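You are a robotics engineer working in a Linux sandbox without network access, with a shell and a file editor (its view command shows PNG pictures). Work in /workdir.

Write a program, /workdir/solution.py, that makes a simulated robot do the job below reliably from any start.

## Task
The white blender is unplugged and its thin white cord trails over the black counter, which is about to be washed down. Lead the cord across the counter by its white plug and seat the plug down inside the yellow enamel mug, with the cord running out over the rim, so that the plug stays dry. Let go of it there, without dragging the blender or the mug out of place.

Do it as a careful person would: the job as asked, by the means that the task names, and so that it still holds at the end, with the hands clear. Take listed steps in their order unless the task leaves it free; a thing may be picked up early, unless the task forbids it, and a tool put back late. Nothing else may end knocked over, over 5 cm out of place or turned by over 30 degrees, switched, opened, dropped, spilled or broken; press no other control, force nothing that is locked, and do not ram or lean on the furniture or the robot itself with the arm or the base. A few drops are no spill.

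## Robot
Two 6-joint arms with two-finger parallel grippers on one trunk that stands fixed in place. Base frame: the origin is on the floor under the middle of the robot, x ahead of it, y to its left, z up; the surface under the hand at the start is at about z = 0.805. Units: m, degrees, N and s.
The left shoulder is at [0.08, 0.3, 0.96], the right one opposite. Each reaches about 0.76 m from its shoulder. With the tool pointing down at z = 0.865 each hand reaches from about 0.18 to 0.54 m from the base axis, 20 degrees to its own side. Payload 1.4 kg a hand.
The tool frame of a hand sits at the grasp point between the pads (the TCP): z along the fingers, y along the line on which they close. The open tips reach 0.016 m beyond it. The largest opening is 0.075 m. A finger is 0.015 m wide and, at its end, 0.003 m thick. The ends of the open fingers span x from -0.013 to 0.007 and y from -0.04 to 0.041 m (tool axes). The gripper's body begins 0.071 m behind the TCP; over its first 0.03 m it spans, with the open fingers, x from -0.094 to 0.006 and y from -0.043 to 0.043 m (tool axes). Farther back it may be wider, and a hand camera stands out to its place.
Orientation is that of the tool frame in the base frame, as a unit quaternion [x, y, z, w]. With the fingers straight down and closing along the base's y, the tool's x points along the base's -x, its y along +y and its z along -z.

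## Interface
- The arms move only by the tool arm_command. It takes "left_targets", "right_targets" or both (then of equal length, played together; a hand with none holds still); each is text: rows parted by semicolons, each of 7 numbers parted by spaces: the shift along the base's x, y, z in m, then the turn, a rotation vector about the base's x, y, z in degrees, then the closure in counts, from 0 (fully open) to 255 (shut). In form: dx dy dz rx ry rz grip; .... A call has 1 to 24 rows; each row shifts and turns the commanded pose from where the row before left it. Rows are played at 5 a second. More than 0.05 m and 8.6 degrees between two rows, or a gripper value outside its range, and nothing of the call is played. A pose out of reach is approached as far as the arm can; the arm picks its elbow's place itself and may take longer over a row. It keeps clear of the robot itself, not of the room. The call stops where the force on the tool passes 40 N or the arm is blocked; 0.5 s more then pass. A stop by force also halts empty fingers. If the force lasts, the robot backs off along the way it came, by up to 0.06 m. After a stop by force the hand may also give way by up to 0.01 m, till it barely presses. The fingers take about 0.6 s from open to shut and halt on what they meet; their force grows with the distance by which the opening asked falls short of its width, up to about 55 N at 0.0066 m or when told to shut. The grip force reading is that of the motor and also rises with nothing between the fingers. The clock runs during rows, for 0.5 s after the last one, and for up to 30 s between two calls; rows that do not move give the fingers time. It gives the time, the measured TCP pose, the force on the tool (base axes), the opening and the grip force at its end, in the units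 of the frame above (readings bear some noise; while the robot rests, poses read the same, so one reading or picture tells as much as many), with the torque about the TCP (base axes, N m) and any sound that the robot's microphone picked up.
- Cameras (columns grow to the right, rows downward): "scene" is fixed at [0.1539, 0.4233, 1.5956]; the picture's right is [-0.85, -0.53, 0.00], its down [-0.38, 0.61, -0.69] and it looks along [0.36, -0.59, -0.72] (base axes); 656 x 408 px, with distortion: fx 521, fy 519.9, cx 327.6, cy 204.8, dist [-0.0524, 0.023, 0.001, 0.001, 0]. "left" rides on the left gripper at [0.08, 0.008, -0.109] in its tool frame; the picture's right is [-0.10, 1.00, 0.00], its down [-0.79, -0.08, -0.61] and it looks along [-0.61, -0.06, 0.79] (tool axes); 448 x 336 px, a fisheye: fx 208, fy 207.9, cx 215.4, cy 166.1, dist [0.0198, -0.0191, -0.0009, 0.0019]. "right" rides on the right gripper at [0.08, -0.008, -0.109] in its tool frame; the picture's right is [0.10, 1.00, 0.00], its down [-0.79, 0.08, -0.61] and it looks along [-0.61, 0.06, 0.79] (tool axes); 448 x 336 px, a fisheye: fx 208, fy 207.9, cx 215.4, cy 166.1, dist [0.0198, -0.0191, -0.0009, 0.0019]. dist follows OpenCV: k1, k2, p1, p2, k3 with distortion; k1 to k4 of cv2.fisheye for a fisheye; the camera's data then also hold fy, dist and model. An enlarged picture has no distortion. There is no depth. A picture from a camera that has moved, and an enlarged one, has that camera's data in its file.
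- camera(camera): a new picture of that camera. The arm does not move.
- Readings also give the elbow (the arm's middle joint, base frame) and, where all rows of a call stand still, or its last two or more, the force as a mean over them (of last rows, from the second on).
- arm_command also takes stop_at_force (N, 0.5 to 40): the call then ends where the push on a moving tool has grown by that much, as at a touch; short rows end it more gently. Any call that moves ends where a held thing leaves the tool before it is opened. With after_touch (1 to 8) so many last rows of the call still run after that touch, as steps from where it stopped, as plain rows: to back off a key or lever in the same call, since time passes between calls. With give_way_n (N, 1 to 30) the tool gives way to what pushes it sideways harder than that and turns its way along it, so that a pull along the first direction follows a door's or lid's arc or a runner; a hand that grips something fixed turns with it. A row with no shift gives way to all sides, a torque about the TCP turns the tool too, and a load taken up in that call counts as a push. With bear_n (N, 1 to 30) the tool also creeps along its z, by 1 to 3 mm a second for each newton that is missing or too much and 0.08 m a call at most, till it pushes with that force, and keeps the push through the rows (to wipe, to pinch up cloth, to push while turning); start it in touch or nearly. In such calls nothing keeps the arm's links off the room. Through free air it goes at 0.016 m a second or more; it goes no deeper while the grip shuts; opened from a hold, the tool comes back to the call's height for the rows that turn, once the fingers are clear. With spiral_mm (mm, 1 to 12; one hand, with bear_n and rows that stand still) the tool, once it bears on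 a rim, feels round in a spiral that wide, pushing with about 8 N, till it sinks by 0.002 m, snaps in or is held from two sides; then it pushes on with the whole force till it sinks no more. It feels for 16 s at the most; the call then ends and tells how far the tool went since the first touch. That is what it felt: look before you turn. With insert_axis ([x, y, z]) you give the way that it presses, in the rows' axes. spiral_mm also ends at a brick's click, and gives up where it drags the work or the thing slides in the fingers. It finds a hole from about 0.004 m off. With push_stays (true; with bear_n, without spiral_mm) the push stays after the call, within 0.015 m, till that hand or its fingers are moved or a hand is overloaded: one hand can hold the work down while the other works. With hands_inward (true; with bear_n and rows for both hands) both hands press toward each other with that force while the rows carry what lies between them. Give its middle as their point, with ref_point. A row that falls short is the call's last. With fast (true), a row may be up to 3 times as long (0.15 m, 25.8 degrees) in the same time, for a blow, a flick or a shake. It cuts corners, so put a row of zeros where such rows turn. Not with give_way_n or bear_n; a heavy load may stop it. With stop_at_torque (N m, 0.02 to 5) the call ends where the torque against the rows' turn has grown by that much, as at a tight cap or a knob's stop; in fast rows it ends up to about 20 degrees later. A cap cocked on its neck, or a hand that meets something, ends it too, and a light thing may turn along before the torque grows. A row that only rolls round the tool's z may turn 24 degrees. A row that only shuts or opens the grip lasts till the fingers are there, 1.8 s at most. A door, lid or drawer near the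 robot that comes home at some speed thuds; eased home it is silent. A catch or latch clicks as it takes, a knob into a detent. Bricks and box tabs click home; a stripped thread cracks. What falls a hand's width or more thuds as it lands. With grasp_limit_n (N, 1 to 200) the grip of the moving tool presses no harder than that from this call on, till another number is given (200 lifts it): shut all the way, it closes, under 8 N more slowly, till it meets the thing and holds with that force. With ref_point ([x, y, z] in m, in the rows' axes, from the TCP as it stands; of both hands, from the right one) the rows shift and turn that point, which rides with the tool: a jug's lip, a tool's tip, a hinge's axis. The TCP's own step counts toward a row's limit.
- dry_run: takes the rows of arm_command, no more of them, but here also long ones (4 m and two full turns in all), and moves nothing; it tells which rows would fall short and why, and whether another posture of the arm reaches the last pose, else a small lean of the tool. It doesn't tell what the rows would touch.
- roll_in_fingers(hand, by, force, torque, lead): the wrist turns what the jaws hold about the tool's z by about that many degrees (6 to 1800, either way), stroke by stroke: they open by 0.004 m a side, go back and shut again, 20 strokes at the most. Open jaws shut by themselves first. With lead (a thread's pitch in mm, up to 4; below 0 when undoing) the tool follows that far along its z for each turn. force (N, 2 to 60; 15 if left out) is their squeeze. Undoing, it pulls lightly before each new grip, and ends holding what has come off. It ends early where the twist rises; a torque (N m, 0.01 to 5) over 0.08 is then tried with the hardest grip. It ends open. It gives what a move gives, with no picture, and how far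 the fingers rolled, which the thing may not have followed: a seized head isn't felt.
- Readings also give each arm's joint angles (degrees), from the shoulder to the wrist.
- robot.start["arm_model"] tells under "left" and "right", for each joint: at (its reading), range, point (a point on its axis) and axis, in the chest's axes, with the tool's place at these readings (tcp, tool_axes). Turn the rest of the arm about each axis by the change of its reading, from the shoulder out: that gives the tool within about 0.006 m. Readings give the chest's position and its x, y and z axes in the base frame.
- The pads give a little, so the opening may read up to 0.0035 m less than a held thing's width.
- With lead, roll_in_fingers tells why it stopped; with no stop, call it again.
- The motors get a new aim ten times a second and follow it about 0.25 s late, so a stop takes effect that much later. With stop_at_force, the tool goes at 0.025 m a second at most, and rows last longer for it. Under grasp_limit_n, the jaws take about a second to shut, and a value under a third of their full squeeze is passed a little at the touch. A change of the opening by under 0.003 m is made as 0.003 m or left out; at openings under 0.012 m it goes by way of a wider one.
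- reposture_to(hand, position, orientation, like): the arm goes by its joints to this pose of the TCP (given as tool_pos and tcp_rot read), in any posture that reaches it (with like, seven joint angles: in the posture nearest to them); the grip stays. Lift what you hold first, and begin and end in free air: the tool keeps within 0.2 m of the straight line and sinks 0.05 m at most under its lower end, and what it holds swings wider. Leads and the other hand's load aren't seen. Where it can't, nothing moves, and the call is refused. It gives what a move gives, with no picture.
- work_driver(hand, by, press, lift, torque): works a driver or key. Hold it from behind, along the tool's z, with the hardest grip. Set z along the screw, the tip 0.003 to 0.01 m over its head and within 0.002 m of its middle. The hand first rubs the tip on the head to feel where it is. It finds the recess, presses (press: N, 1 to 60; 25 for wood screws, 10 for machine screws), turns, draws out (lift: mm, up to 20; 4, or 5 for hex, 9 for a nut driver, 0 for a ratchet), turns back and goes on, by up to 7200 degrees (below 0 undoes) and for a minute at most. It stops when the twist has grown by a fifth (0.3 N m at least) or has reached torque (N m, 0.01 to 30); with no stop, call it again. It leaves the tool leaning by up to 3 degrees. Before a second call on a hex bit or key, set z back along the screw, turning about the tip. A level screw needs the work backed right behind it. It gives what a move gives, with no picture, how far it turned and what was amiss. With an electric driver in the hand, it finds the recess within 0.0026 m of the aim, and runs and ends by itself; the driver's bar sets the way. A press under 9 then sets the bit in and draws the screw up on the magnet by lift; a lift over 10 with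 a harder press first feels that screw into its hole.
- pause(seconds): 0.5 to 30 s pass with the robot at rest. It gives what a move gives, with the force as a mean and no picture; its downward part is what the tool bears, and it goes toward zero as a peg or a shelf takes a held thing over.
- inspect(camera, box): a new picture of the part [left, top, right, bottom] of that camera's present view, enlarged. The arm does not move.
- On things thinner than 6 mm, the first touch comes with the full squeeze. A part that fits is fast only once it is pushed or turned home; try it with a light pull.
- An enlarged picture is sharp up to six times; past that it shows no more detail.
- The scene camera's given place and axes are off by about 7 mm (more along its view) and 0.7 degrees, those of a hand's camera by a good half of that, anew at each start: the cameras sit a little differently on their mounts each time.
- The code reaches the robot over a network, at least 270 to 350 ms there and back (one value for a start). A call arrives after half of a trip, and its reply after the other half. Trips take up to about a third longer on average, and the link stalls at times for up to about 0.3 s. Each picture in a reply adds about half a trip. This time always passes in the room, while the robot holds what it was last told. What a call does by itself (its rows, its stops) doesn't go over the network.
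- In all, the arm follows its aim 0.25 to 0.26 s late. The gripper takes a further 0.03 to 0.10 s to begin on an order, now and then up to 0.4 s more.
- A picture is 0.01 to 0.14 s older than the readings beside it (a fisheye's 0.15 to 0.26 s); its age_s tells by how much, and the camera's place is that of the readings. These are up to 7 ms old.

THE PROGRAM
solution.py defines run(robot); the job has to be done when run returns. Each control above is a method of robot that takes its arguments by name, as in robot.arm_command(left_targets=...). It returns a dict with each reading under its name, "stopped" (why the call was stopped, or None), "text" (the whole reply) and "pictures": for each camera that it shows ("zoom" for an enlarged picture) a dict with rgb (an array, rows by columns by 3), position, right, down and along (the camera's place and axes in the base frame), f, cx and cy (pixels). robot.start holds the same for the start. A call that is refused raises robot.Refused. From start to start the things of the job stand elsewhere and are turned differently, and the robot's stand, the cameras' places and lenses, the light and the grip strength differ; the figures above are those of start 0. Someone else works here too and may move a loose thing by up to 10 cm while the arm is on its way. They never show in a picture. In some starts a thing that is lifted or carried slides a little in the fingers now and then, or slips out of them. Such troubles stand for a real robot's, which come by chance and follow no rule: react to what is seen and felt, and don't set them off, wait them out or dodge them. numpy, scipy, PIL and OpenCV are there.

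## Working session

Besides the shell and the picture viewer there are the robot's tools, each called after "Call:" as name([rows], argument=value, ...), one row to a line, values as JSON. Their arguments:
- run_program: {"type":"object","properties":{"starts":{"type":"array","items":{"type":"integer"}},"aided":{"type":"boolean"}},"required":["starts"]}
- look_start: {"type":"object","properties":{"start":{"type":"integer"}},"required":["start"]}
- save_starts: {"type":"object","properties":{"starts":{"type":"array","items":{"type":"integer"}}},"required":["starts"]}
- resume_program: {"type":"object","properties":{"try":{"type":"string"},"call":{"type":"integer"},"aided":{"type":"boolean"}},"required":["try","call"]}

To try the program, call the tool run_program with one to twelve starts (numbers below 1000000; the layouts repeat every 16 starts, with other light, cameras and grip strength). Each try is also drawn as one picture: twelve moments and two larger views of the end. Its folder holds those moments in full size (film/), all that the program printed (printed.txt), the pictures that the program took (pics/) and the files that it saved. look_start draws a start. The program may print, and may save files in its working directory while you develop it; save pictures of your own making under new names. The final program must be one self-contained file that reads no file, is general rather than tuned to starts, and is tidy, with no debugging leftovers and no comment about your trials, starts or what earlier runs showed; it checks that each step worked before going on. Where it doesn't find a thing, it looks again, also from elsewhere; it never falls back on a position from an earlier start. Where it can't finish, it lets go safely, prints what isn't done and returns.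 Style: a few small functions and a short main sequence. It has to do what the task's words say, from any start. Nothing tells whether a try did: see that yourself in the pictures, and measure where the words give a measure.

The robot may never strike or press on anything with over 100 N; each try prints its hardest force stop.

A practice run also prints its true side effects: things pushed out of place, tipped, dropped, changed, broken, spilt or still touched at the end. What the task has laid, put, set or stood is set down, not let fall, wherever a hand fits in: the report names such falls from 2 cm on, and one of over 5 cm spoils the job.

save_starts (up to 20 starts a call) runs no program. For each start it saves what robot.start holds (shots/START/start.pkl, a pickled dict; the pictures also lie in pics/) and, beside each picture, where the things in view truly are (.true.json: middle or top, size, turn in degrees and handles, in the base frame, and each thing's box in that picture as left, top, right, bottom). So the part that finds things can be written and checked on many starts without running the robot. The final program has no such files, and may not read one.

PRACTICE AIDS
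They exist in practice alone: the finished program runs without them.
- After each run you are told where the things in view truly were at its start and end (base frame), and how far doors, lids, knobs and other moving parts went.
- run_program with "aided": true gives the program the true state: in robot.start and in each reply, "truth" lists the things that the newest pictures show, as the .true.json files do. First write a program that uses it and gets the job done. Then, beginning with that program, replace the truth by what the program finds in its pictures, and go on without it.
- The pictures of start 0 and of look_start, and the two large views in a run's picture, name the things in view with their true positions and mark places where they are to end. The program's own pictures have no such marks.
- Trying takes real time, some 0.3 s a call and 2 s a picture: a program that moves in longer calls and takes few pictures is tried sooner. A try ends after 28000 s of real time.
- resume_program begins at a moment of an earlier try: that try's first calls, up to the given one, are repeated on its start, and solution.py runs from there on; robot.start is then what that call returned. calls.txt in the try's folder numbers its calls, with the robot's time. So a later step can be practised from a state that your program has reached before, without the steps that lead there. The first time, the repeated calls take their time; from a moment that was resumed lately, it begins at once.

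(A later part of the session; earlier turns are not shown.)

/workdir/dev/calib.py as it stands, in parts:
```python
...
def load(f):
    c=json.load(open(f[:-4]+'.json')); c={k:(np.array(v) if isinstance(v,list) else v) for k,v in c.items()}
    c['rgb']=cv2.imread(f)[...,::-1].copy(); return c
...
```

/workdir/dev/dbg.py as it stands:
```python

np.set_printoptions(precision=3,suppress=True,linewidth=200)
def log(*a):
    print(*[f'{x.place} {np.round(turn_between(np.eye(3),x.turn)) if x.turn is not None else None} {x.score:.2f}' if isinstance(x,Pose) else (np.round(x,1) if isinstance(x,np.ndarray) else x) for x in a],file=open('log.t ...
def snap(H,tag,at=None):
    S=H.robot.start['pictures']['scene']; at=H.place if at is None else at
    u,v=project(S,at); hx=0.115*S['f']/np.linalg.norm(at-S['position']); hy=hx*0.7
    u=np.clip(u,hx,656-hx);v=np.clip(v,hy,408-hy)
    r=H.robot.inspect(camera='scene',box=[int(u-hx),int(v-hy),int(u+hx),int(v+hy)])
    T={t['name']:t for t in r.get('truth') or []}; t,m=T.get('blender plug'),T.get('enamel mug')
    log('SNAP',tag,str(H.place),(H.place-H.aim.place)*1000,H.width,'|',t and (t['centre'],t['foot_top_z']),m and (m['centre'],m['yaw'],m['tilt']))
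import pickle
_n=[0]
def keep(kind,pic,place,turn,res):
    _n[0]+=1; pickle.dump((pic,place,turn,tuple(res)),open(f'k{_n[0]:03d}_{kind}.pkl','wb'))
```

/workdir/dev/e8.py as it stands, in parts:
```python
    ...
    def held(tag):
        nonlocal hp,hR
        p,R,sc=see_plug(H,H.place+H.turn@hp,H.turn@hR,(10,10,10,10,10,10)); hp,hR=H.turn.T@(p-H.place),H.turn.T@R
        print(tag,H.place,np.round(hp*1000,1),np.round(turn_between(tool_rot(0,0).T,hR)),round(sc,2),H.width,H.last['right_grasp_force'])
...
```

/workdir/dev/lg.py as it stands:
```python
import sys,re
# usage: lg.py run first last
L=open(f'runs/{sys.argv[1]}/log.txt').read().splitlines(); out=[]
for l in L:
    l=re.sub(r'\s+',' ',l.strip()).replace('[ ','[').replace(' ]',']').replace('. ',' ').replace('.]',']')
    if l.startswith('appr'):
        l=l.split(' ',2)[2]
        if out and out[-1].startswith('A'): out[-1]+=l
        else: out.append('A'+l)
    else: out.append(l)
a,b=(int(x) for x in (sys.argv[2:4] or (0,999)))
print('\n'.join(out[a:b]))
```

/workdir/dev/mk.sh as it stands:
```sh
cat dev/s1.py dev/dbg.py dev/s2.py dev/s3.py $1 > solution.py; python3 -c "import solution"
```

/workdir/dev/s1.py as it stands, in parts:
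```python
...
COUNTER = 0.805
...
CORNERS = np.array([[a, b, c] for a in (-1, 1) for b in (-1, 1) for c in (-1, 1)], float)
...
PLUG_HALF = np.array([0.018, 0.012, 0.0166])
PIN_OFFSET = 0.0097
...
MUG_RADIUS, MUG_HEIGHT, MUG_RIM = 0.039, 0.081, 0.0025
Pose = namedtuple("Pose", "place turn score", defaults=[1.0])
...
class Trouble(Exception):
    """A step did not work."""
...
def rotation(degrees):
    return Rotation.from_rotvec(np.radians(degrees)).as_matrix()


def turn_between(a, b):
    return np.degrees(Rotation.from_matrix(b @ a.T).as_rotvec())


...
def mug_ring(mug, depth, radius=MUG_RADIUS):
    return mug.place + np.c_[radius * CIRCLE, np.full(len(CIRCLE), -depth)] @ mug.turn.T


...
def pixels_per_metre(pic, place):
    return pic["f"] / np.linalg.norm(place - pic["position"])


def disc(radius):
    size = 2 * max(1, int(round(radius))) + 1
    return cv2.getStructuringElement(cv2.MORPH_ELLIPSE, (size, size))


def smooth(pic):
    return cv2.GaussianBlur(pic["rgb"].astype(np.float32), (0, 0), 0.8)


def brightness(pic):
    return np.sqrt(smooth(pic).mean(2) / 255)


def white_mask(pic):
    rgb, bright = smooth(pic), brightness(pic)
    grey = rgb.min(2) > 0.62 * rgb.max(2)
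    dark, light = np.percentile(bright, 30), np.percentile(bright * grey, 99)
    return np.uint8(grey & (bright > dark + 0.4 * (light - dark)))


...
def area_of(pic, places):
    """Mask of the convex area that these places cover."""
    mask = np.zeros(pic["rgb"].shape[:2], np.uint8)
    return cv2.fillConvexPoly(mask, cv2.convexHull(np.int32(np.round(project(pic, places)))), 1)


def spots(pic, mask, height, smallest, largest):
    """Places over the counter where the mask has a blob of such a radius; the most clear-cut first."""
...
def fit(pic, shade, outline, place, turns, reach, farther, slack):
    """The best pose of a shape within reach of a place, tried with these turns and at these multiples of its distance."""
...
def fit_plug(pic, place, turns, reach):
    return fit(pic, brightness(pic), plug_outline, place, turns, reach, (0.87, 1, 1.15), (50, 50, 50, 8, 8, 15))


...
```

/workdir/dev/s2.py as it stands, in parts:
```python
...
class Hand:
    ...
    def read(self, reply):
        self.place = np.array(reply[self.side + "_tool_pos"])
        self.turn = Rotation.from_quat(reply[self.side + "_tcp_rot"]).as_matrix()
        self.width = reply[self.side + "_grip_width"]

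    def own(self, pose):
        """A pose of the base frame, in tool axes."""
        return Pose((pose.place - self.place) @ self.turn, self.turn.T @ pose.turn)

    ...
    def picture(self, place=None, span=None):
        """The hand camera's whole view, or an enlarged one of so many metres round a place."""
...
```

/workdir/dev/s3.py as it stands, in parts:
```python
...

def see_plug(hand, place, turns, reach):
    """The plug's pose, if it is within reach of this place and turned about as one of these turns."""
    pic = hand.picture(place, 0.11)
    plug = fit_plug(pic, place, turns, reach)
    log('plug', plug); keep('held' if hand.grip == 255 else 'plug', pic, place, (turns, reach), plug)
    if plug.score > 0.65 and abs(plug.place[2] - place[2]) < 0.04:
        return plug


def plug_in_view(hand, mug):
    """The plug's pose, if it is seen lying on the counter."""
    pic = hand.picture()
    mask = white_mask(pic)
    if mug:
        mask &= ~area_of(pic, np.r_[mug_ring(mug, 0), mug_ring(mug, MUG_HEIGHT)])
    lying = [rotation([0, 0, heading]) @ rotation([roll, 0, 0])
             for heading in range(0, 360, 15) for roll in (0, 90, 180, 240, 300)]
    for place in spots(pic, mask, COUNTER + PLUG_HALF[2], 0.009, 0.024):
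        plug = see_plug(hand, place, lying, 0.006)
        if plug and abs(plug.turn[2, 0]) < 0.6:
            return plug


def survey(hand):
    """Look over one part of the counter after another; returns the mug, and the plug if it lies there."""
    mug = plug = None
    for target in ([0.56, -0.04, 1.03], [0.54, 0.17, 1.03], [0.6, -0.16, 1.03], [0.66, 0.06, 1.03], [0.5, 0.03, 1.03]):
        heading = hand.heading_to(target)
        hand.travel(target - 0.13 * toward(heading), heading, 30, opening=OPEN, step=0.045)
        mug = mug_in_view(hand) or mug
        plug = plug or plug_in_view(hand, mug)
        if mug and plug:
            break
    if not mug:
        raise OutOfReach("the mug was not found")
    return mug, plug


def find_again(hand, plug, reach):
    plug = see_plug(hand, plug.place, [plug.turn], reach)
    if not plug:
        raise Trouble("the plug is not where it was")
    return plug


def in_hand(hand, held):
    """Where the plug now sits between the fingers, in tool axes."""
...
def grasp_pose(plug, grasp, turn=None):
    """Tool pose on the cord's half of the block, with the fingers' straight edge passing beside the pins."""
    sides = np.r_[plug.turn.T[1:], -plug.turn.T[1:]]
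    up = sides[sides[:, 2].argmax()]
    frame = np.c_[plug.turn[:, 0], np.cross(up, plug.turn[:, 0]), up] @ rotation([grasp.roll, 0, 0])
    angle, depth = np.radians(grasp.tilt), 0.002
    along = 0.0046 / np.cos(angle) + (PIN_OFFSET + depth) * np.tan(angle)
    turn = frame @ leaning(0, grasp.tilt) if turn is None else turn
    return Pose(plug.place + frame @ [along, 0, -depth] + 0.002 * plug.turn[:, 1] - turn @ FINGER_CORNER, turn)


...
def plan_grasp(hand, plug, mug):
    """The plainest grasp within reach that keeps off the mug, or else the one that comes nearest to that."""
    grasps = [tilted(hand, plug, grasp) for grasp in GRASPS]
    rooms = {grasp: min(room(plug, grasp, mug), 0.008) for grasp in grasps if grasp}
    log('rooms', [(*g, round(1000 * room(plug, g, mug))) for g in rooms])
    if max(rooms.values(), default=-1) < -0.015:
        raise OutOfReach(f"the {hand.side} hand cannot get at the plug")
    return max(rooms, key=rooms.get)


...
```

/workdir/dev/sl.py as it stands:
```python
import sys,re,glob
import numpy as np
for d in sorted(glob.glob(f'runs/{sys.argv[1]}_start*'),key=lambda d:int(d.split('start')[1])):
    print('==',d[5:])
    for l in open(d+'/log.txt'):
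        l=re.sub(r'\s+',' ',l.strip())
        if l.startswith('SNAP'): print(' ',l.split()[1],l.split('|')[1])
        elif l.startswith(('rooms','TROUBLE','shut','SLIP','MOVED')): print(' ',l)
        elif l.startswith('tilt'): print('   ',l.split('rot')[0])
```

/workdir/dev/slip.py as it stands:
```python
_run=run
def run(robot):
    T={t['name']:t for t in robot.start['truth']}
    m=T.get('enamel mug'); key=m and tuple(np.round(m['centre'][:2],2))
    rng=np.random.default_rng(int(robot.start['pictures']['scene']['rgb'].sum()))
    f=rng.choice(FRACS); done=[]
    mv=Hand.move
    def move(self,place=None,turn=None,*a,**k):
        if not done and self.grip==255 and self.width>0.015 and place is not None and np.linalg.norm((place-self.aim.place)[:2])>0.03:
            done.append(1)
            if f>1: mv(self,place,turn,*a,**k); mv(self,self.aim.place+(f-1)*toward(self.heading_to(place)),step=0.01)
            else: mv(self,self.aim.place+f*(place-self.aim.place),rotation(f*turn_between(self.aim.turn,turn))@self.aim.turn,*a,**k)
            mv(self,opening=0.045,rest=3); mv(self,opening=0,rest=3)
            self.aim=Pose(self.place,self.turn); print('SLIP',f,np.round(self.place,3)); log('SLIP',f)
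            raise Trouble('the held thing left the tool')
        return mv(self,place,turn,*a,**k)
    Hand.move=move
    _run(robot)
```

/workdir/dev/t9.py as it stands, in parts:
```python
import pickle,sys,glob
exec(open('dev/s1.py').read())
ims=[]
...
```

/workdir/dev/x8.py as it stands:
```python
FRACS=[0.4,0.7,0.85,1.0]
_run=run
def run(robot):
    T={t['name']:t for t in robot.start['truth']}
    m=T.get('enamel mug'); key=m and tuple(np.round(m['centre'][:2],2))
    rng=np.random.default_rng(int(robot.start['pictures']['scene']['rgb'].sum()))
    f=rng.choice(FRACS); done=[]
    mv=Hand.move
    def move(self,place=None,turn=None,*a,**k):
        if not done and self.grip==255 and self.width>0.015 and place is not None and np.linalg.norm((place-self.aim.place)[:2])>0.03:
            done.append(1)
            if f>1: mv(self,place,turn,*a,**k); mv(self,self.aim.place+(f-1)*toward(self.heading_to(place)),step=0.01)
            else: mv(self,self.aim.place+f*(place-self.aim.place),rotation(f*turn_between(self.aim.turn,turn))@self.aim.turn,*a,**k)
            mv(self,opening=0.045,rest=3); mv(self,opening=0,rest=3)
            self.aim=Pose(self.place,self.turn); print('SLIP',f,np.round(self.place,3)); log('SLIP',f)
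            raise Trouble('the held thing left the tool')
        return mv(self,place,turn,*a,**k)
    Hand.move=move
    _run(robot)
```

```bash
cd /workdir; python3 dev/sl.py 026 | grep -v "  down\|  open\|  push" | cut -c1-150 | awk '/==/{n=0} /SLIP/{n=1} n||/==/'; python3 dev/lg.py 026_start8 | sed -n '/SLIP/,$p' | grep -v '^A\|^rooms\|^SNAP' | cut -c1-70 | tr '\n' ';'
```

```text
== 026_start0
  SLIP 1.0
  TROUBLE the held thing left the tool
  trouble  ([0.46, 0.009, 0.822], [0.805, 0.839]) ([0.559, 0.07, 0.845], 51.0, 0)
  rooms [(0.075, 0, 22, -1), (0.046, 0, 22, 1), (0.046, 22, 6, 5), (0.046, -22, 40, 16)]
    tilt 36 miss [ 3.2 -2.6 23.8] 
    tilt 36 miss [ 0.4 -0.8 1.3] 
  shut 0.0406
  TROUBLE the fingers did not close on the plug's block
  trouble  ([0.46, 0.006, 0.823], [0.805, 0.841]) ([0.559, 0.07, 0.845], 51.0, 0)
  rooms [(0.075, 0, 22, -2), (0.046, 0, 22, 1), (0.046, 22, 8, 6), (0.046, -22, 40, 16)]
    tilt 36 miss [ 3.9 -4.3 22.2] 
    tilt 36 miss [ 0.4 -1.1 1.7] 
  shut 0.0312
  end  ([0.551, 0.077, 0.847], [0.818, 0.877]) ([0.564, 0.074, 0.845], 37.0, 0)
== 026_start8
  SLIP 1.0
  TROUBLE the held thing left the tool
  trouble  ([0.554, -0.046, 0.829], [0.803, 0.855]) ([0.614, -0.001, 0.845], -135.0, 0)
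  rooms [(0.075, 0, 38, 19), (0.046, 0, 38, 20), (0.046, 22, 26, 11), (0.046, -22, 46, 20)]
  TROUBLE the plug is not where it was
  trouble  ([0.554, -0.046, 0.829], [0.803, 0.855]) ([0.614, -0.001, 0.845], -135.0, 0)
  rooms [(0.075, 0, 38, 19), (0.046, 0, 38, 20), (0.046, 22, 26, 12), (0.046, -22, 46, 20)]
  TROUBLE the plug is not where it was
  trouble  ([0.554, -0.046, 0.829], [0.803, 0.855]) ([0.614, -0.001, 0.845], -135.0, 0)
  rooms [(0.075, 0, 26, 29), (0.046, 0, 26, 25), (0.046, 22, 22, 20), (0.046, -22, 32, 29)]
  TROUBLE the plug is not where it was
  trouble  ([0.554, -0.046, 0.829], [0.803, 0.855]) ([0.614, -0.001, 0.845], -135.0, 0)
  rooms [(0.075, 0, 26, 29), (0.046, 0, 26, 25), (0.046, 22, 22, 19), (0.046, -22, 32, 28)]
  TROUBLE the plug is not where it was
  trouble  ([0.554, -0.046, 0.829], [0.803, 0.855]) ([0.614, -0.001, 0.845], -135.0, 0)
  rooms [(0.075, 0, 26, 28), (0.046, 0, 26, 24), (0.046, 22, 22, 18), (0.046, -22, 32, 27)]
    tilt 6 miss [-10.2 6.5 17.2] 
    tilt 6 miss [1. 0.1 0.7] 
  shut 0.0238
  end  ([0.53, -0.046, 0.83], [0.802, 0.857]) ([0.617, -0.001, 0.845], -129.0, 0)
== 026_start10
  SLIP 0.85
  TROUBLE the held thing left the tool
  trouble  ([0.517, 0.012, 0.822], [0.805, 0.839]) ([0.621, 0.059, 0.845], 42.0, 0)
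  rooms [(0.075, 0, 34, 10), (0.046, 0, 34, 10), (0.046, 22, 16, 8), (0.046, -22, 48, 21)]
    tilt 32 miss [-13.6 7.5 19. ] 
    tilt 32 miss [ 0.5 1. -1.4] 
  shut 0.023
  end  ([0.601, 0.061, 0.839], [0.809, 0.869]) ([0.621, 0.06, 0.845], 40.0, 0)
== 026_start11
  SLIP 0.4
  TROUBLE the held thing left the tool
  trouble  ([0.55, -0.077, 0.822], [0.805, 0.839]) ([0.582, 0.065, 0.845], -102.0, 0)
  rooms [(0.075, 0, 26, 57), (0.046, 0, 26, 71), (0.046, 22, 20, 97), (0.046, -22, 36, 34)]
    tilt 26 miss [-7. 1. 17.5] 
    tilt 26 miss [-0.4 0. -0.1] 
  shut 0.0235
  end  ([0.586, 0.097, 0.853], [0.822, 0.883]) ([0.58, 0.068, 0.845], -105.0, 0)
== 026_start13
  SLIP 0.7
  TROUBLE the held thing left the tool
  trouble  ([0.597, -0.075, 0.822], [0.805, 0.839]) ([0.682, -0.041, 0.845], -26.0, 0)
  rooms [(0.075, 0, 38, -6), (0.046, 0, 38, -3), (0.046, 22, 28, 7), (0.046, -22, 48, -3)]
    tilt 26 miss [ 8. 3.8 19.5] 
    tilt 26 miss [-3.6 0.1 0.3] 
    tilt 26 miss [ 3.5 -3.1 -0.5] 
    tilt 26 miss [ 0.7 -1.1 -2. ] 
  shut 0.0235
  end  ([0.658, -0.02, 0.84], [0.809, 0.87]) ([0.68, -0.041, 0.845], -28.0, 0)
== 026_start15
  SLIP 1.0
  TROUBLE the held thing left the tool
  trouble  ([0.433, 0.024, 0.822], [0.805, 0.839]) ([0.489, 0.058, 0.845], -129.0, 0)
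  rooms [(0.075, 0, 20, -8), (0.046, 0, 20, -12), (0.046, 22, 10, -10), (0.046, -22, 32, 2)]
    tilt 28 miss [ 0.5 -6.2 23.5] 
    tilt 28 miss [ 1.4 -0.5 1.9] 
  shut 0.0266
  end  ([0.504, 0.092, 0.856], [0.824, 0.887]) ([0.494, 0.071, 0.845], -146.0, 0)
SLIP 1.0;TROUBLE the held thing left the tool;mug [0.62 -0.001 0.876] [2 2 -0] 0.75;plug [0.54 -0.061 0.825] [-124 -8 -4] 0.67;plug [0.57 -0.057 0.82] [-114 -7 -25] 0.47;TROUBLE the plug is not where it was;mug [0.621 -0 0.875] [2 2 0] 0.75;plug [0.54 -0.061 0.824] [-123 -9 -4] 0.68;plug [0.569 -0.057 0.821] [-119 -5 -25] 0.47;TROUBLE the plug is not where it was;mug [0.621 -0 0.875] [2 2 -0] 0.75;plug [0.54 -0.06 0.824] [-123 -8 -4] 0.65;plug [0.803 0.162 0.763] [4 14 -149] 0.40;plug [0.822 0.105 0.78] [-58 -16 29] 0.56;mug [0.619 0.002 0.78] [-9 3 -0] 0.45;plug [0.755 0.037 0.812] [-0 -123 -115] 0.45;plug [0.872 0.553 0.779] [-86 -157 2] 0.19;plug [0.824 0.145 0.741] [-110 -51 32] 0.42;mug [0.624 0.004 0.882] [2 1 0] 0.84;plug [0.544 -0.058 0.831] [-102 -20 8] 0.74;plug [0.552 -0.057 0.822] [-105 -15 -28] 0.58;TROUBLE the plug is not where it was;mug [0.621 -0 0.876] [2 2 -0] 0.76;plug [0.54 -0.061 0.825] [-124 -8 -5] 0.63;plug [0.778 0.133 0.79] [2 12 -22] 0.42;plug [0.677 0.061 0.867] [83 18 28] 0.41;mug [0.618 0.002 0.784] [-5 2 0] 0.46;plug [0.737 0.042 0.826] [-60 15 -27] 0.39;plug [0.819 0.142 0.746] [-111 -50 31] 0.42;plug [0.349 0.168 0.881] [71 71 65] 0.49;mug [0.623 0.003 0.882] [2 1 0] 0.83;plug [0.544 -0.058 0.831] [-103 -20 8] 0.74;plug [0.552 -0.057 0.822] [-116 -15 -36] 0.65;TROUBLE the plug is not where it was;mug [0.62 -0.001 0.876] [2 2 -0] 0.75;plug [0.54 -0.061 0.824] [-124 -8 -4] 0.64;plug [0.791 0.142 0.78] [-0 3 -22] 0.42;plug [0.825 0.106 0.779] [-58 -18 30] 0.53;mug [0.617 0.002 0.784] [-6 2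 0] 0.44;plug [0.764 0.047 0.809] [-56 14 -23] 0.40;plug [0.712 0.399 0.859] [-8 9 51] 0.25;plug [0.819 0.144 0.744] [-110 -52 30] 0.42;mug [0.623 0.004 0.882] [2 1 0] 0.84;plug [0.544 -0.057 0.829] [-103 -20 7] 0.73;plug [0.554 -0.057 0.821] [-91 -18 -23] 0.66;plug [0.557 -0.057 0.822] [-76 -25 -33] 0.73;tilt 6 miss [-10.2 6.5 17.2] rot [-12.6 11.8 -1.8];plug [0.557 -0.056 0.822] [-77 -22 -37] 0.70;tilt 6 miss [1 0.1 0.7] rot [-12.3 12 3.5];shut 0.0238;plug [0.567 -0.054 0.818] [-82 -25 -33] 0.67;held [13.4 6.5 35.9] slid [-1.3 5.8 23.3] [2.7 -1 -5.3] 0.0238;plug [0.548 -0.053 0.944] [-86 -4 -18] 0.52;mug [0.621 0.008 0.88] [3 1 0] 0.91;plug [0.619 0.004 0.939] [-22 -87 -57] 0.59;mug [0.625 0.012 0.878] [2 3 0] 0.89;again [3.5 4.1 -2.7];spot [-30 -26.5 14];cal left [2.4 8.3 3.4];mug [0.626 0.009 0.887] [-1 -1 -0] 0.83;cord 5287.075892947926;push tilt 51.49588498361122;mug [0.627 0.012 0.888] [-1 -1 0] 0.83;cord 4938.05300221795;
```

```bash
cd /workdir && ls runs/026_start8/k*.pkl | sed 's/.*\///; s/.pkl//' | tr '\n' ' '; python3 dev/t7.py show 5 '026_start8/k00[89]*' '026_start8/k01[0-7]*'
```

```text
k001_mug k002_plug k003_plug k004_plug k005_plug k006_held k007_held k008_mug k009_plug k010_plug k011_mug k012_plug k013_plug k014_mug k015_plug k016_plug k017_plug k018_mug k019_plug k020_plug k021_plug k022_mug k023_plug k024_plug k025_mug k026_plug k027_plug k028_plug k029_mug k030_plug k031_plug k032_plug k033_mug k034_plug k035_plug k036_mug k037_plug k038_plug k039_plug k040_mug k041_plug k042_plug k043_plug k044_mug k045_plug k046_plug k047_plug k048_plug k049_held k050_held k051_mug k052_held k053_mug k054_mug k055_cord k056_mug k057_cord 
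```

View /workdir/viz/a.png

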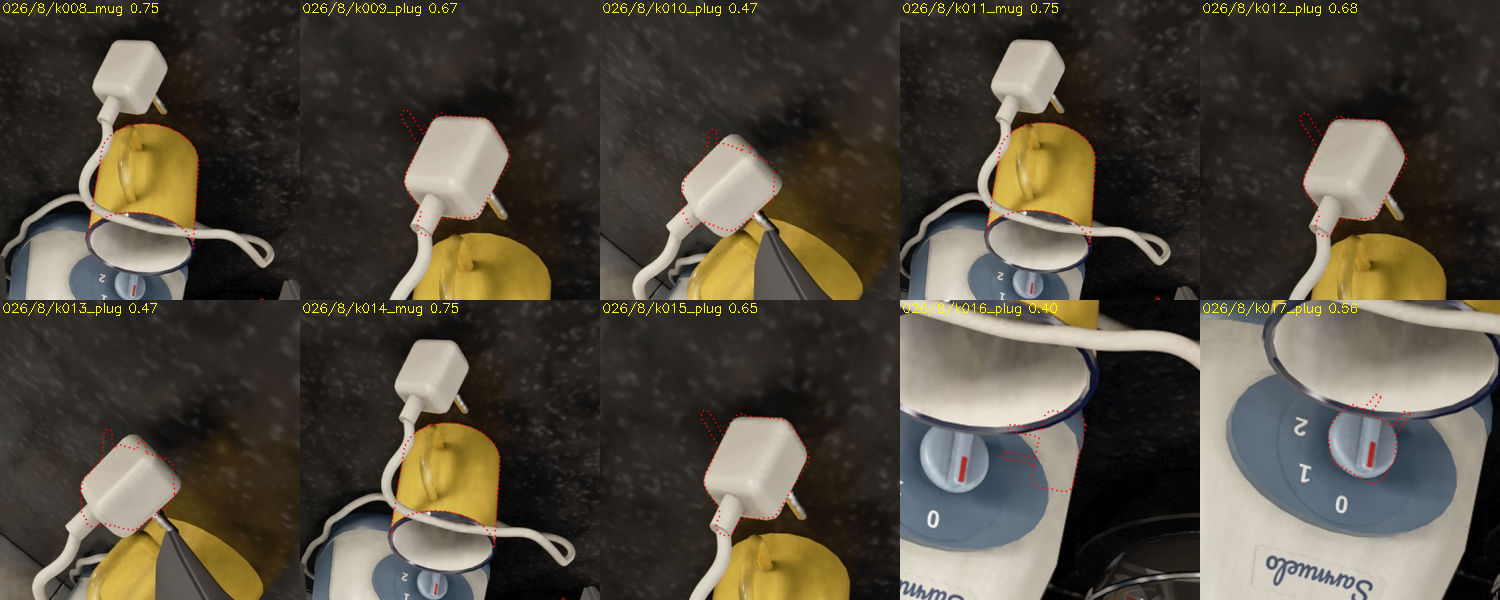

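```bash
cd /workdir && cat > dev/t11.py <<'EOF'
import pickle,time,sys,glob
from multiprocessing import Pool
exec(open('dev/s1.py').read())
cv2.setNumThreads(1)
np.set_printoptions(precision=3,suppress=True,linewidth=200)
def one(f):
    pic,place,(turns,reach),old=pickle.load(open(f,'rb'))
    if len(turns)<50: return
    t=time.time()
    p=Pose(*old)
    var=[p.turn@rotation([0,pitch,yaw])@rotation([roll,0,0]) for roll in range(0,360,30) for pitch,yaw in ((0,0),(20,0),(-20,0),(0,20),(0,-20))]
    q=fit_plug(pic,place,var,reach)
    b=max(p,q,key=lambda x:x.score)
    inside=area_of(pic,b.place+(CORNERS*(PLUG_HALF-0.004))@b.turn.T)>0
    around=(cv2.dilate(np.uint8(inside),disc(0.009*pixels_per_metre(pic,b.place)))>0)&~(cv2.dilate(np.uint8(inside),disc(0.005*pixels_per_metre(pic,b.place)))>0)
    w=white_mask(pic)
    return f[5:-9],round(p.score,2),round(q.score,2),b.place,np.round(turn_between(np.eye(3),b.turn)),round(w[inside].mean(),2) if inside.any() else None,round(w[around].mean(),2) if around.any() else None,round(time.time()-t,1)
if __name__=='__main__':
    for r in Pool(2).map(one,[f for a in sys.argv[1:] for f in sorted(glob.glob('runs/'+a))]):
        if r: print(*r)
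EOF
python3 dev/t11.py '026_start8/*plug.pkl' '025_start9/*plug.pkl' '023_start20[0-5]/k002_plug.pkl'
cat > dev/t12.py <<'EOF'
import pickle,sys,glob
exec(open('dev/s1.py').read())
def crossings(pic,mug):
    mouth,rim,near=(area_of(pic,mug_ring(mug,0,r)) for r in (0.03,0.043,0.053))
    labels=cv2.connectedComponents(white_mask(pic)&near)[1]
    beyond=np.isin(labels,labels[mouth>0])&(labels>0)&(rim==0)
    areas=cv2.connectedComponentsWithStats(np.uint8(beyond))[2][1:,4]/(0.001*pixels_per_metre(pic,mug.place))**2
    return [int(a) for a in areas if a>2]
for d in sorted(glob.glob('runs/02[2-9]*')):
    out=[]
    for f in sorted(glob.glob(d+'/*cord.pkl')):
        pic,place,turn,old=pickle.load(open(f,'rb')); out.append(crossings(pic,Pose(*old)))
    if out: print(d[5:].replace('_start','/'),*out,end='; ')
EOF
python3 dev/t12.py
```

```text
026_start8/k002 0.95 0.95 [ 0.539 -0.115  0.812] [ 0.  3. -4.] 1.0 0.12 0.6
026_start8/k009 0.67 0.74 [ 0.541 -0.061  0.824] [55. -2.  7.] 1.0 0.09 0.5
026_start8/k012 0.68 0.77 [ 0.54  -0.061  0.824] [55.  0.  7.] 1.0 0.09 0.5
026_start8/k015 0.65 0.73 [ 0.541 -0.061  0.824] [55. -2.  7.] 1.0 0.09 0.5
026_start8/k016 0.4 0.42 [0.721 0.092 0.834] [   4.   93. -111.] 0.76 0.51 0.5
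026_start8/k017 0.56 0.55 [0.822 0.105 0.78 ] [-58. -16.  29.] 0.37 0.16 0.5
026_start8/k019 0.45 0.44 [0.755 0.037 0.812] [  -0. -123. -115.] 0.23 0.27 0.6
026_start8/k020 0.19 0.17 [0.872 0.553 0.779] [ -86. -157.    2.] 0.1 0.02 0.5
026_start8/k021 0.42 0.38 [0.824 0.145 0.741] [-110.  -51.   32.] 1.0 0.83 0.5
026_start8/k023 0.74 0.79 [ 0.545 -0.056  0.829] [77.  5. 20.] 1.0 0.08 0.5
026_start8/k026 0.63 0.74 [ 0.541 -0.061  0.824] [54. -0.  6.] 1.0 0.1 0.6
026_start8/k027 0.42 0.42 [0.785 0.138 0.787] [ 21.  -7. -24.] 0.67 0.43 0.5
026_start8/k028 0.41 0.42 [0.743 0.109 0.819] [-84. -42.  -1.] 0.63 0.44 0.5
026_start8/k030 0.39 0.46 [0.764 0.048 0.805] [-57.  34. -10.] 0.2 0.1 0.6
026_start8/k031 0.42 0.44 [0.71  0.105 0.814] [-128.  -56.    5.] 0.88 0.56 0.6
026_start8/k032 0.49 0.48 [0.349 0.168 0.881] [71. 71. 65.] 0.89 0.55 0.7
026_start8/k034 0.74 0.8 [ 0.545 -0.056  0.829] [77.  4. 20.] 1.0 0.08 0.6
026_start8/k037 0.64 0.74 [ 0.541 -0.061  0.824] [54.  0.  6.] 1.0 0.09 0.5
026_start8/k038 0.42 0.44 [0.78  0.135 0.788] [  2.  14. -22.] 0.81 0.47 0.5
026_start8/k039 0.53 0.58 [0.827 0.108 0.776] [-74. -29.  30.] 0.34 0.24 0.5
026_start8/k041 0.4 0.46 [0.76  0.048 0.807] [-56.  34.  -8.] 0.21 0.1 0.6
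026_start8/k042 0.25 0.27 [0.693 0.364 0.873] [-15.  21.  31.] 0.07 0.01 0.5
026_start8/k043 0.42 0.37 [0.819 0.144 0.744] [-110.  -52.   30.] 1.0 0.79 0.6
026_start8/k045 0.73 0.79 [ 0.545 -0.056  0.827] [77.  4. 20.] 1.0 0.08 0.6
025_start9/k002 0.95 0.95 [ 0.552 -0.051  0.831] [ 2. -1. -2.] 1.0 0.11 0.6
025_start9/k009 0.56 0.55 [0.369 0.134 0.792] [ 122. -129.   10.] 0.78 0.49 0.7
025_start9/k010 0.4 0.41 [0.896 0.3   0.755] [-33. -37.  62.] 1.0 0.33 0.5
025_start9/k012 0.3 0.31 [0.769 0.057 0.831] [-45.  23. -21.] 1.0 0.59 0.6
025_start9/k013 0.39 0.5 [0.902 0.275 0.744] [54.  7. 64.] 1.0 0.45 0.5
025_start9/k014 0.53 0.53 [0.864 0.174 0.793] [-57.  17. -38.] 0.51 0.11 0.6
025_start9/k016 0.39 0.39 [0.777 0.099 0.823] [ 61. 147. -30.] 0.8 0.14 0.5
025_start9/k017 0.56 0.55 [ 0.5   -0.452  0.795] [-56.  31. -55.] 0.98 0.61 0.8
025_start9/k018 0.45 0.47 [0.36  0.147 0.774] [-46.  42. -81.] 0.76 0.45 0.8
025_start9/k020 0.46 0.52 [0.825 0.198 0.816] [-81. -45.  38.] 0.39 0.07 0.5
025_start9/k021 0.36 0.39 [0.843 0.279 0.762] [86. 16. 46.] 0.77 0.29 0.5
025_start9/k023 0.46 0.49 [0.742 0.03  0.855] [-17.  88. 155.] 0.68 0.16 0.5
025_start9/k024 0.49 0.52 [0.642 0.045 0.89 ] [ 22.  14. 110.] 0.47 0.08 0.5
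025_start9/k025 0.42 0.4 [0.87  0.27  0.777] [-121.  121.   14.] 0.93 0.28 0.5
023_start200/k002 0.95 0.95 [ 0.537 -0.115  0.814] [ 0.  2. -4.] 1.0 0.12 0.6
023_start201/k002 0.94 0.93 [ 0.553 -0.053  0.829] [ 2. -1. -3.] 1.0 0.11 0.6
023_start202/k002 0.96 0.96 [ 0.59  -0.12   0.808] [-1.  1. -1.] 1.0 0.1 0.6
023_start203/k002 0.97 0.97 [ 0.597 -0.166  0.82 ] [-2. -1. -2.] 1.0 0.12 0.6
023_start204/k002 0.94 0.94 [ 0.541 -0.072  0.815] [-1.  2. -5.] 1.0 0.12 0.6
023_start205/k002 0.98 0.98 [ 0.656 -0.152  0.833] [ 0. -3.  0.] 1.0 0.1 0.6
022/100 [70, 42] [173]; 022/101 [30, 35] [120]; 022/102 [173] [17]; 022/103 [47] [173]; 022/104 [436] [157, 253]; 022/105 [154] [137]; 022/106 [27] [26]; 022/107 [190] [172]; 022/108 [162] [164]; 022/109 [182, 80] [162, 80]; 023/110 [36, 49] [50, 50, 2]; 023/111 [39, 22] [58]; 023/200 [127, 228] [126, 235]; 023/201 [199] [148]; 023/202 [27] [27]; 023/203 [149] [150]; 023/204 [150] [132]; 023/205 [258] [263]; 023/206 [46, 42] [165]; 023/207 [38] [44]; 025/0 [69, 35] [369]; 025/1 [153] [123]; 025/12 [165] [187]; 025/13 [157, 68] [64, 97]; 025/15 [19] [31, 51]; 025/3 [88, 42] [181]; 025/9 [30] [122]; 026/0 [71, 45] [167]; 026/10 [29] [29]; 026/11 [95, 39] [89, 35]; 026/13 [273] [301]; 026/15 [36] [26, 47]; 026/8 [3, 151, 149] [122]; 
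```

```bash
cd /workdir && python3 - <<'EOF'
def sub(f,a,b):
    s=open(f).read(); assert s.count(a)==1,(f,a,s.count(a)); open(f,'w').write(s.replace(a,b))
s1,s2,s3='dev/s1.py','dev/s2.py','dev/s3.py'
s=open(s3).read()
a,b=s.index('def see_plug'),s.index('def survey')
s=s[:a]+'''def see_plug(hand, place, turns, reach):
    """The plug's pose, if it is within reach of this place and turned about as one of these turns."""
    pic = hand.picture(place, 0.11)
    plug = fit_plug(pic, place, turns, reach)
    log('plug', plug); keep('held' if hand.grip == 255 else 'plug', pic, place, (turns, reach), plug)
    if plug.score > 0.6 and abs(plug.place[2] - place[2]) < 0.04:
        return plug


def plug_at(hand, place):
    """The plug's pose, if it is what lies at this place, however it is turned."""
    pic = hand.picture(place, 0.11)
    turns = [rotation([0, 0, heading]) @ rotation([roll, 0, 0]) for heading in range(0, 360, 15) for roll in (0, 90, 180)]
    rough = fit_plug(pic, place, turns, 0.006)
    turns = [rough.turn @ rotation(swing) @ rotation([roll, 0, 0])
             for swing in 20 * np.r_[np.eye(3), -np.eye(3)[1:]] * [0, 1, 1] for roll in range(0, 360, 30)]
    plug = fit_plug(pic, place, turns, 0.006)
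    log('plug', plug); keep('plug', pic, place, (turns, 0.006), plug)
    if plug.score > 0.65 and abs(plug.place[2] - place[2]) < 0.04 and abs(plug.turn[2, 0]) < 0.6:
        block = area_of(pic, plug.place + (0.75 * CORNERS * PLUG_HALF) @ plug.turn.T)
        if (block & white_mask(pic)).sum() > 0.85 * block.sum():
            return plug


def plug_in_view(hand, mug):
    """The plug's pose, if it is seen lying on the counter."""
    pic = hand.picture()
    mask = white_mask(pic)
    if mug:
        mask &= ~area_of(pic, np.r_[mug_ring(mug, 0), mug_ring(mug, MUG_HEIGHT)])
    for place in spots(pic, mask, COUNTER + PLUG_HALF[2], 0.009, 0.024):
        plug = plug_at(hand, place)
        if plug:
            return plug


'''+s[b:]
open(s3,'w').write(s)
sub(s3,'''             for swing in 20 * np.r_[np.eye(3), -np.eye(3)[1:]] * [0, 1, 1] for roll in range(0, 360, 30)]''',
'''             for swing in ([0, 0, 0], [0, 20, 0], [0, -20, 0], [0, 0, 20], [0, 0, -20]) for roll in range(0, 360, 30)]''')
sub(s3,'''    if not plug:
        return held
    new = hand.own(plug)
''','''    if not plug:
        return held
    new = hand.own(plug)
    if abs(new.place[1]) > 0.006 or np.linalg.norm(new.place) > 0.032:
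        raise Trouble("the plug sits badly in the fingers")
''')
sub(s3,'''    frame = np.c_[plug.turn[:, 0], np.cross(up, plug.turn[:, 0]), up] @ rotation([grasp.roll, 0, 0])
    angle, depth = np.radians(grasp.tilt), 0.002
    along = 0.0046 / np.cos(angle) + (PIN_OFFSET + depth) * np.tan(angle)
''','''    frame = np.c_[plug.turn[:, 0], np.cross(up, plug.turn[:, 0]), up] @ rotation([grasp.roll, 0, 0])
    pin_height = PIN_OFFSET + 0.02 * np.clip(plug.turn[:, 1] @ (frame[:, 2] - up), 0, 0.4)
    angle, depth = np.radians(grasp.tilt), 0.002
    along = 0.0046 / np.cos(angle) + (pin_height + depth) * np.tan(angle)
''')
sub(s3,'mug), 0.008) for grasp','mug), 0.003) for grasp')
EOF
grep -h "^held" runs/02[2-6]*/log.txt | python3 -c "
import sys,re,numpy as np
A=np.array([[float(x) for x in re.findall(r'-?\d+\.?\d*',l.split('slid')[0])] for l in sys.stdin]); n=np.linalg.norm(A,axis=1)
print(len(A),np.sort(abs(A[:,1]))[-8:],np.sort(n)[-8:].round(1))"
(echo "FRACS=[1.0]"; cat dev/slip.py) > dev/x8.py; sh dev/mk.sh dev/x8.py
```

```text
182 [1.6 1.7 1.8 1.9 1.9 1.9 2.2 6.5] [23.  23.6 23.6 25.5 28.9 29.4 31.5 38.9]
```

```bash
cd /workdir && sed -i 's/np.linalg.norm(new.place) > 0.032/np.linalg.norm(new.place) > 0.035/' dev/s3.py && sh dev/mk.sh dev/x8.py && python3 - <<'EOF'
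import glob,pickle,os
fs=[f for f in sorted(glob.glob('runs/02[2-6]*/*held.pkl')) if pickle.load(open(f,'rb'))[3][2]<0.68 and '026_start8' not in f]
print(len(fs)); os.system('python3 dev/t7.py show 5 '+' '.join(f[5:] for f in fs[:10]))
EOF
```

```text
15
```

View /workdir/viz/a.png

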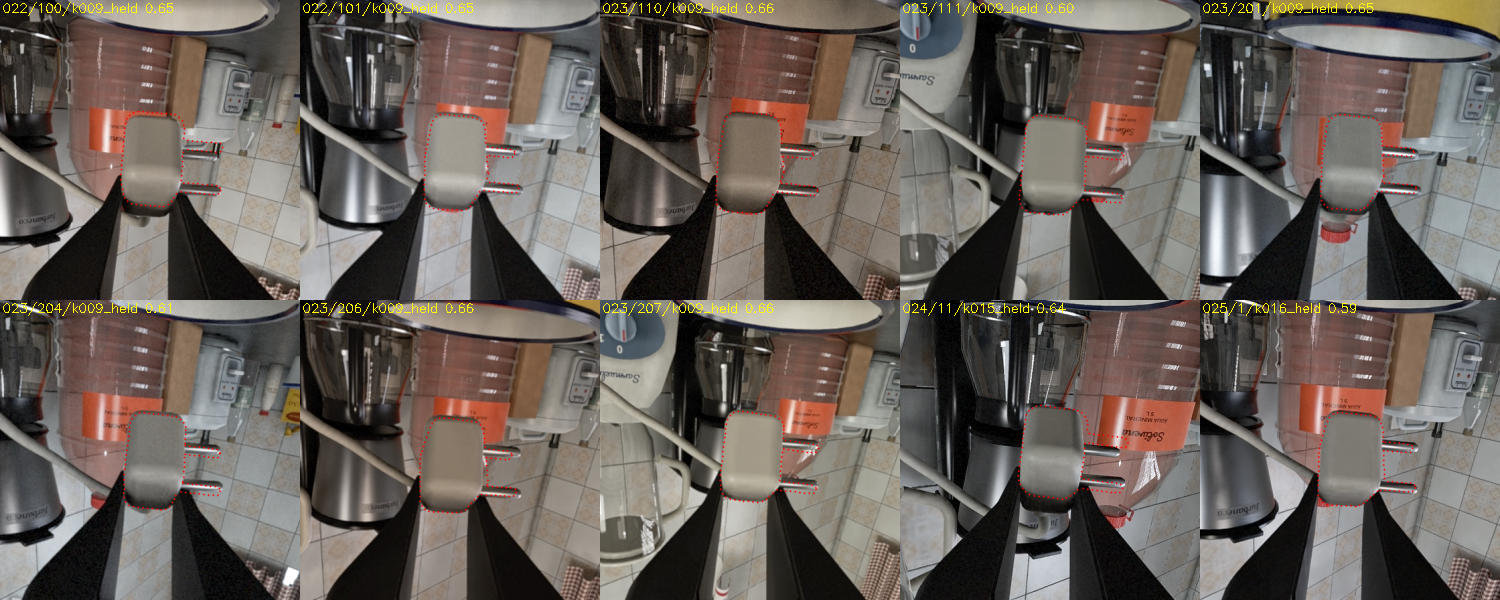

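```bash
cd /workdir && cp dev/s1.py /tmp/s1_keep.py && python3 - <<'EOF'
s=open('dev/s1.py').read()
s=s.replace('''    return fit(pic, brightness(pic), plug_outline, place, turns, reach, (0.87, 1, 1.15), (50, 50, 50, 8, 8, 15))''','''    whiteness = np.sqrt(smooth(pic).min(2))
    return fit(pic, whiteness, plug_outline, place, turns, reach, (0.87, 1, 1.15), (50, 50, 50, 8, 8, 15))''')
open('dev/s1.py','w').write(s)
EOF
python3 dev/t7.py bad 5 '02[2-4]*/*held.pkl'; python3 dev/t7.py bad 5 '02[2-3]*/k00[345]_plug.pkl'
```

```text
n 75 old/new 0.87 0.87 t 0.2
022/100/k009_held 0.65>0.75 [2.  1.3 1.1] [-6.7  5.4 -5.1]
022/101/k009_held 0.65>0.86 [-3.4 -3.6 -1.4] [-7.1  4.6  1.5]
022/102/k007_held 0.70>0.68 [-0. -0. -0.] [-0.   0.2  0. ]
022/103/k009_held 0.72>0.66 [-0.9 -1.3  0.3] [-3.3  4.8  3.5]
022/107/k010_held 0.72>0.72 [7.6 4.8 3.6] [ 15.5 -11.  -17. ]
023/110/k009_held 0.66>0.73 [0.8 1.  1.1] [-1.8  1.6 -3.6]
023/111/k009_held 0.60>0.63 [-0.4 -0.1 -0.3] [ 1.  -1.1  0.9]
023/201/k009_held 0.65>0.76 [-5.9 -7.4 -4.1] [-20.8  17.3   6.3]
023/204/k009_held 0.61>0.65 [-1.7 -1.5 -3.4] [-23.5  14.4   4.2]
023/206/k009_held 0.66>0.70 [-0.2 -0.2 -0.2] [ 0.3 -0.2  0.2]
023/207/k009_held 0.66>0.70 [-0.8 -1.  -0.5] [-0.8  1.  -0.9]
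024/11/k015_held 0.64>0.83 [ 0.8 -0.4  1.8] [ 21.9 -32.8  -5.8]
n 60 old/new 0.96 0.96 t 1.0
```

```bash
cd /workdir && sh dev/mk.sh dev/x8.py
```

```text
(no output)
```

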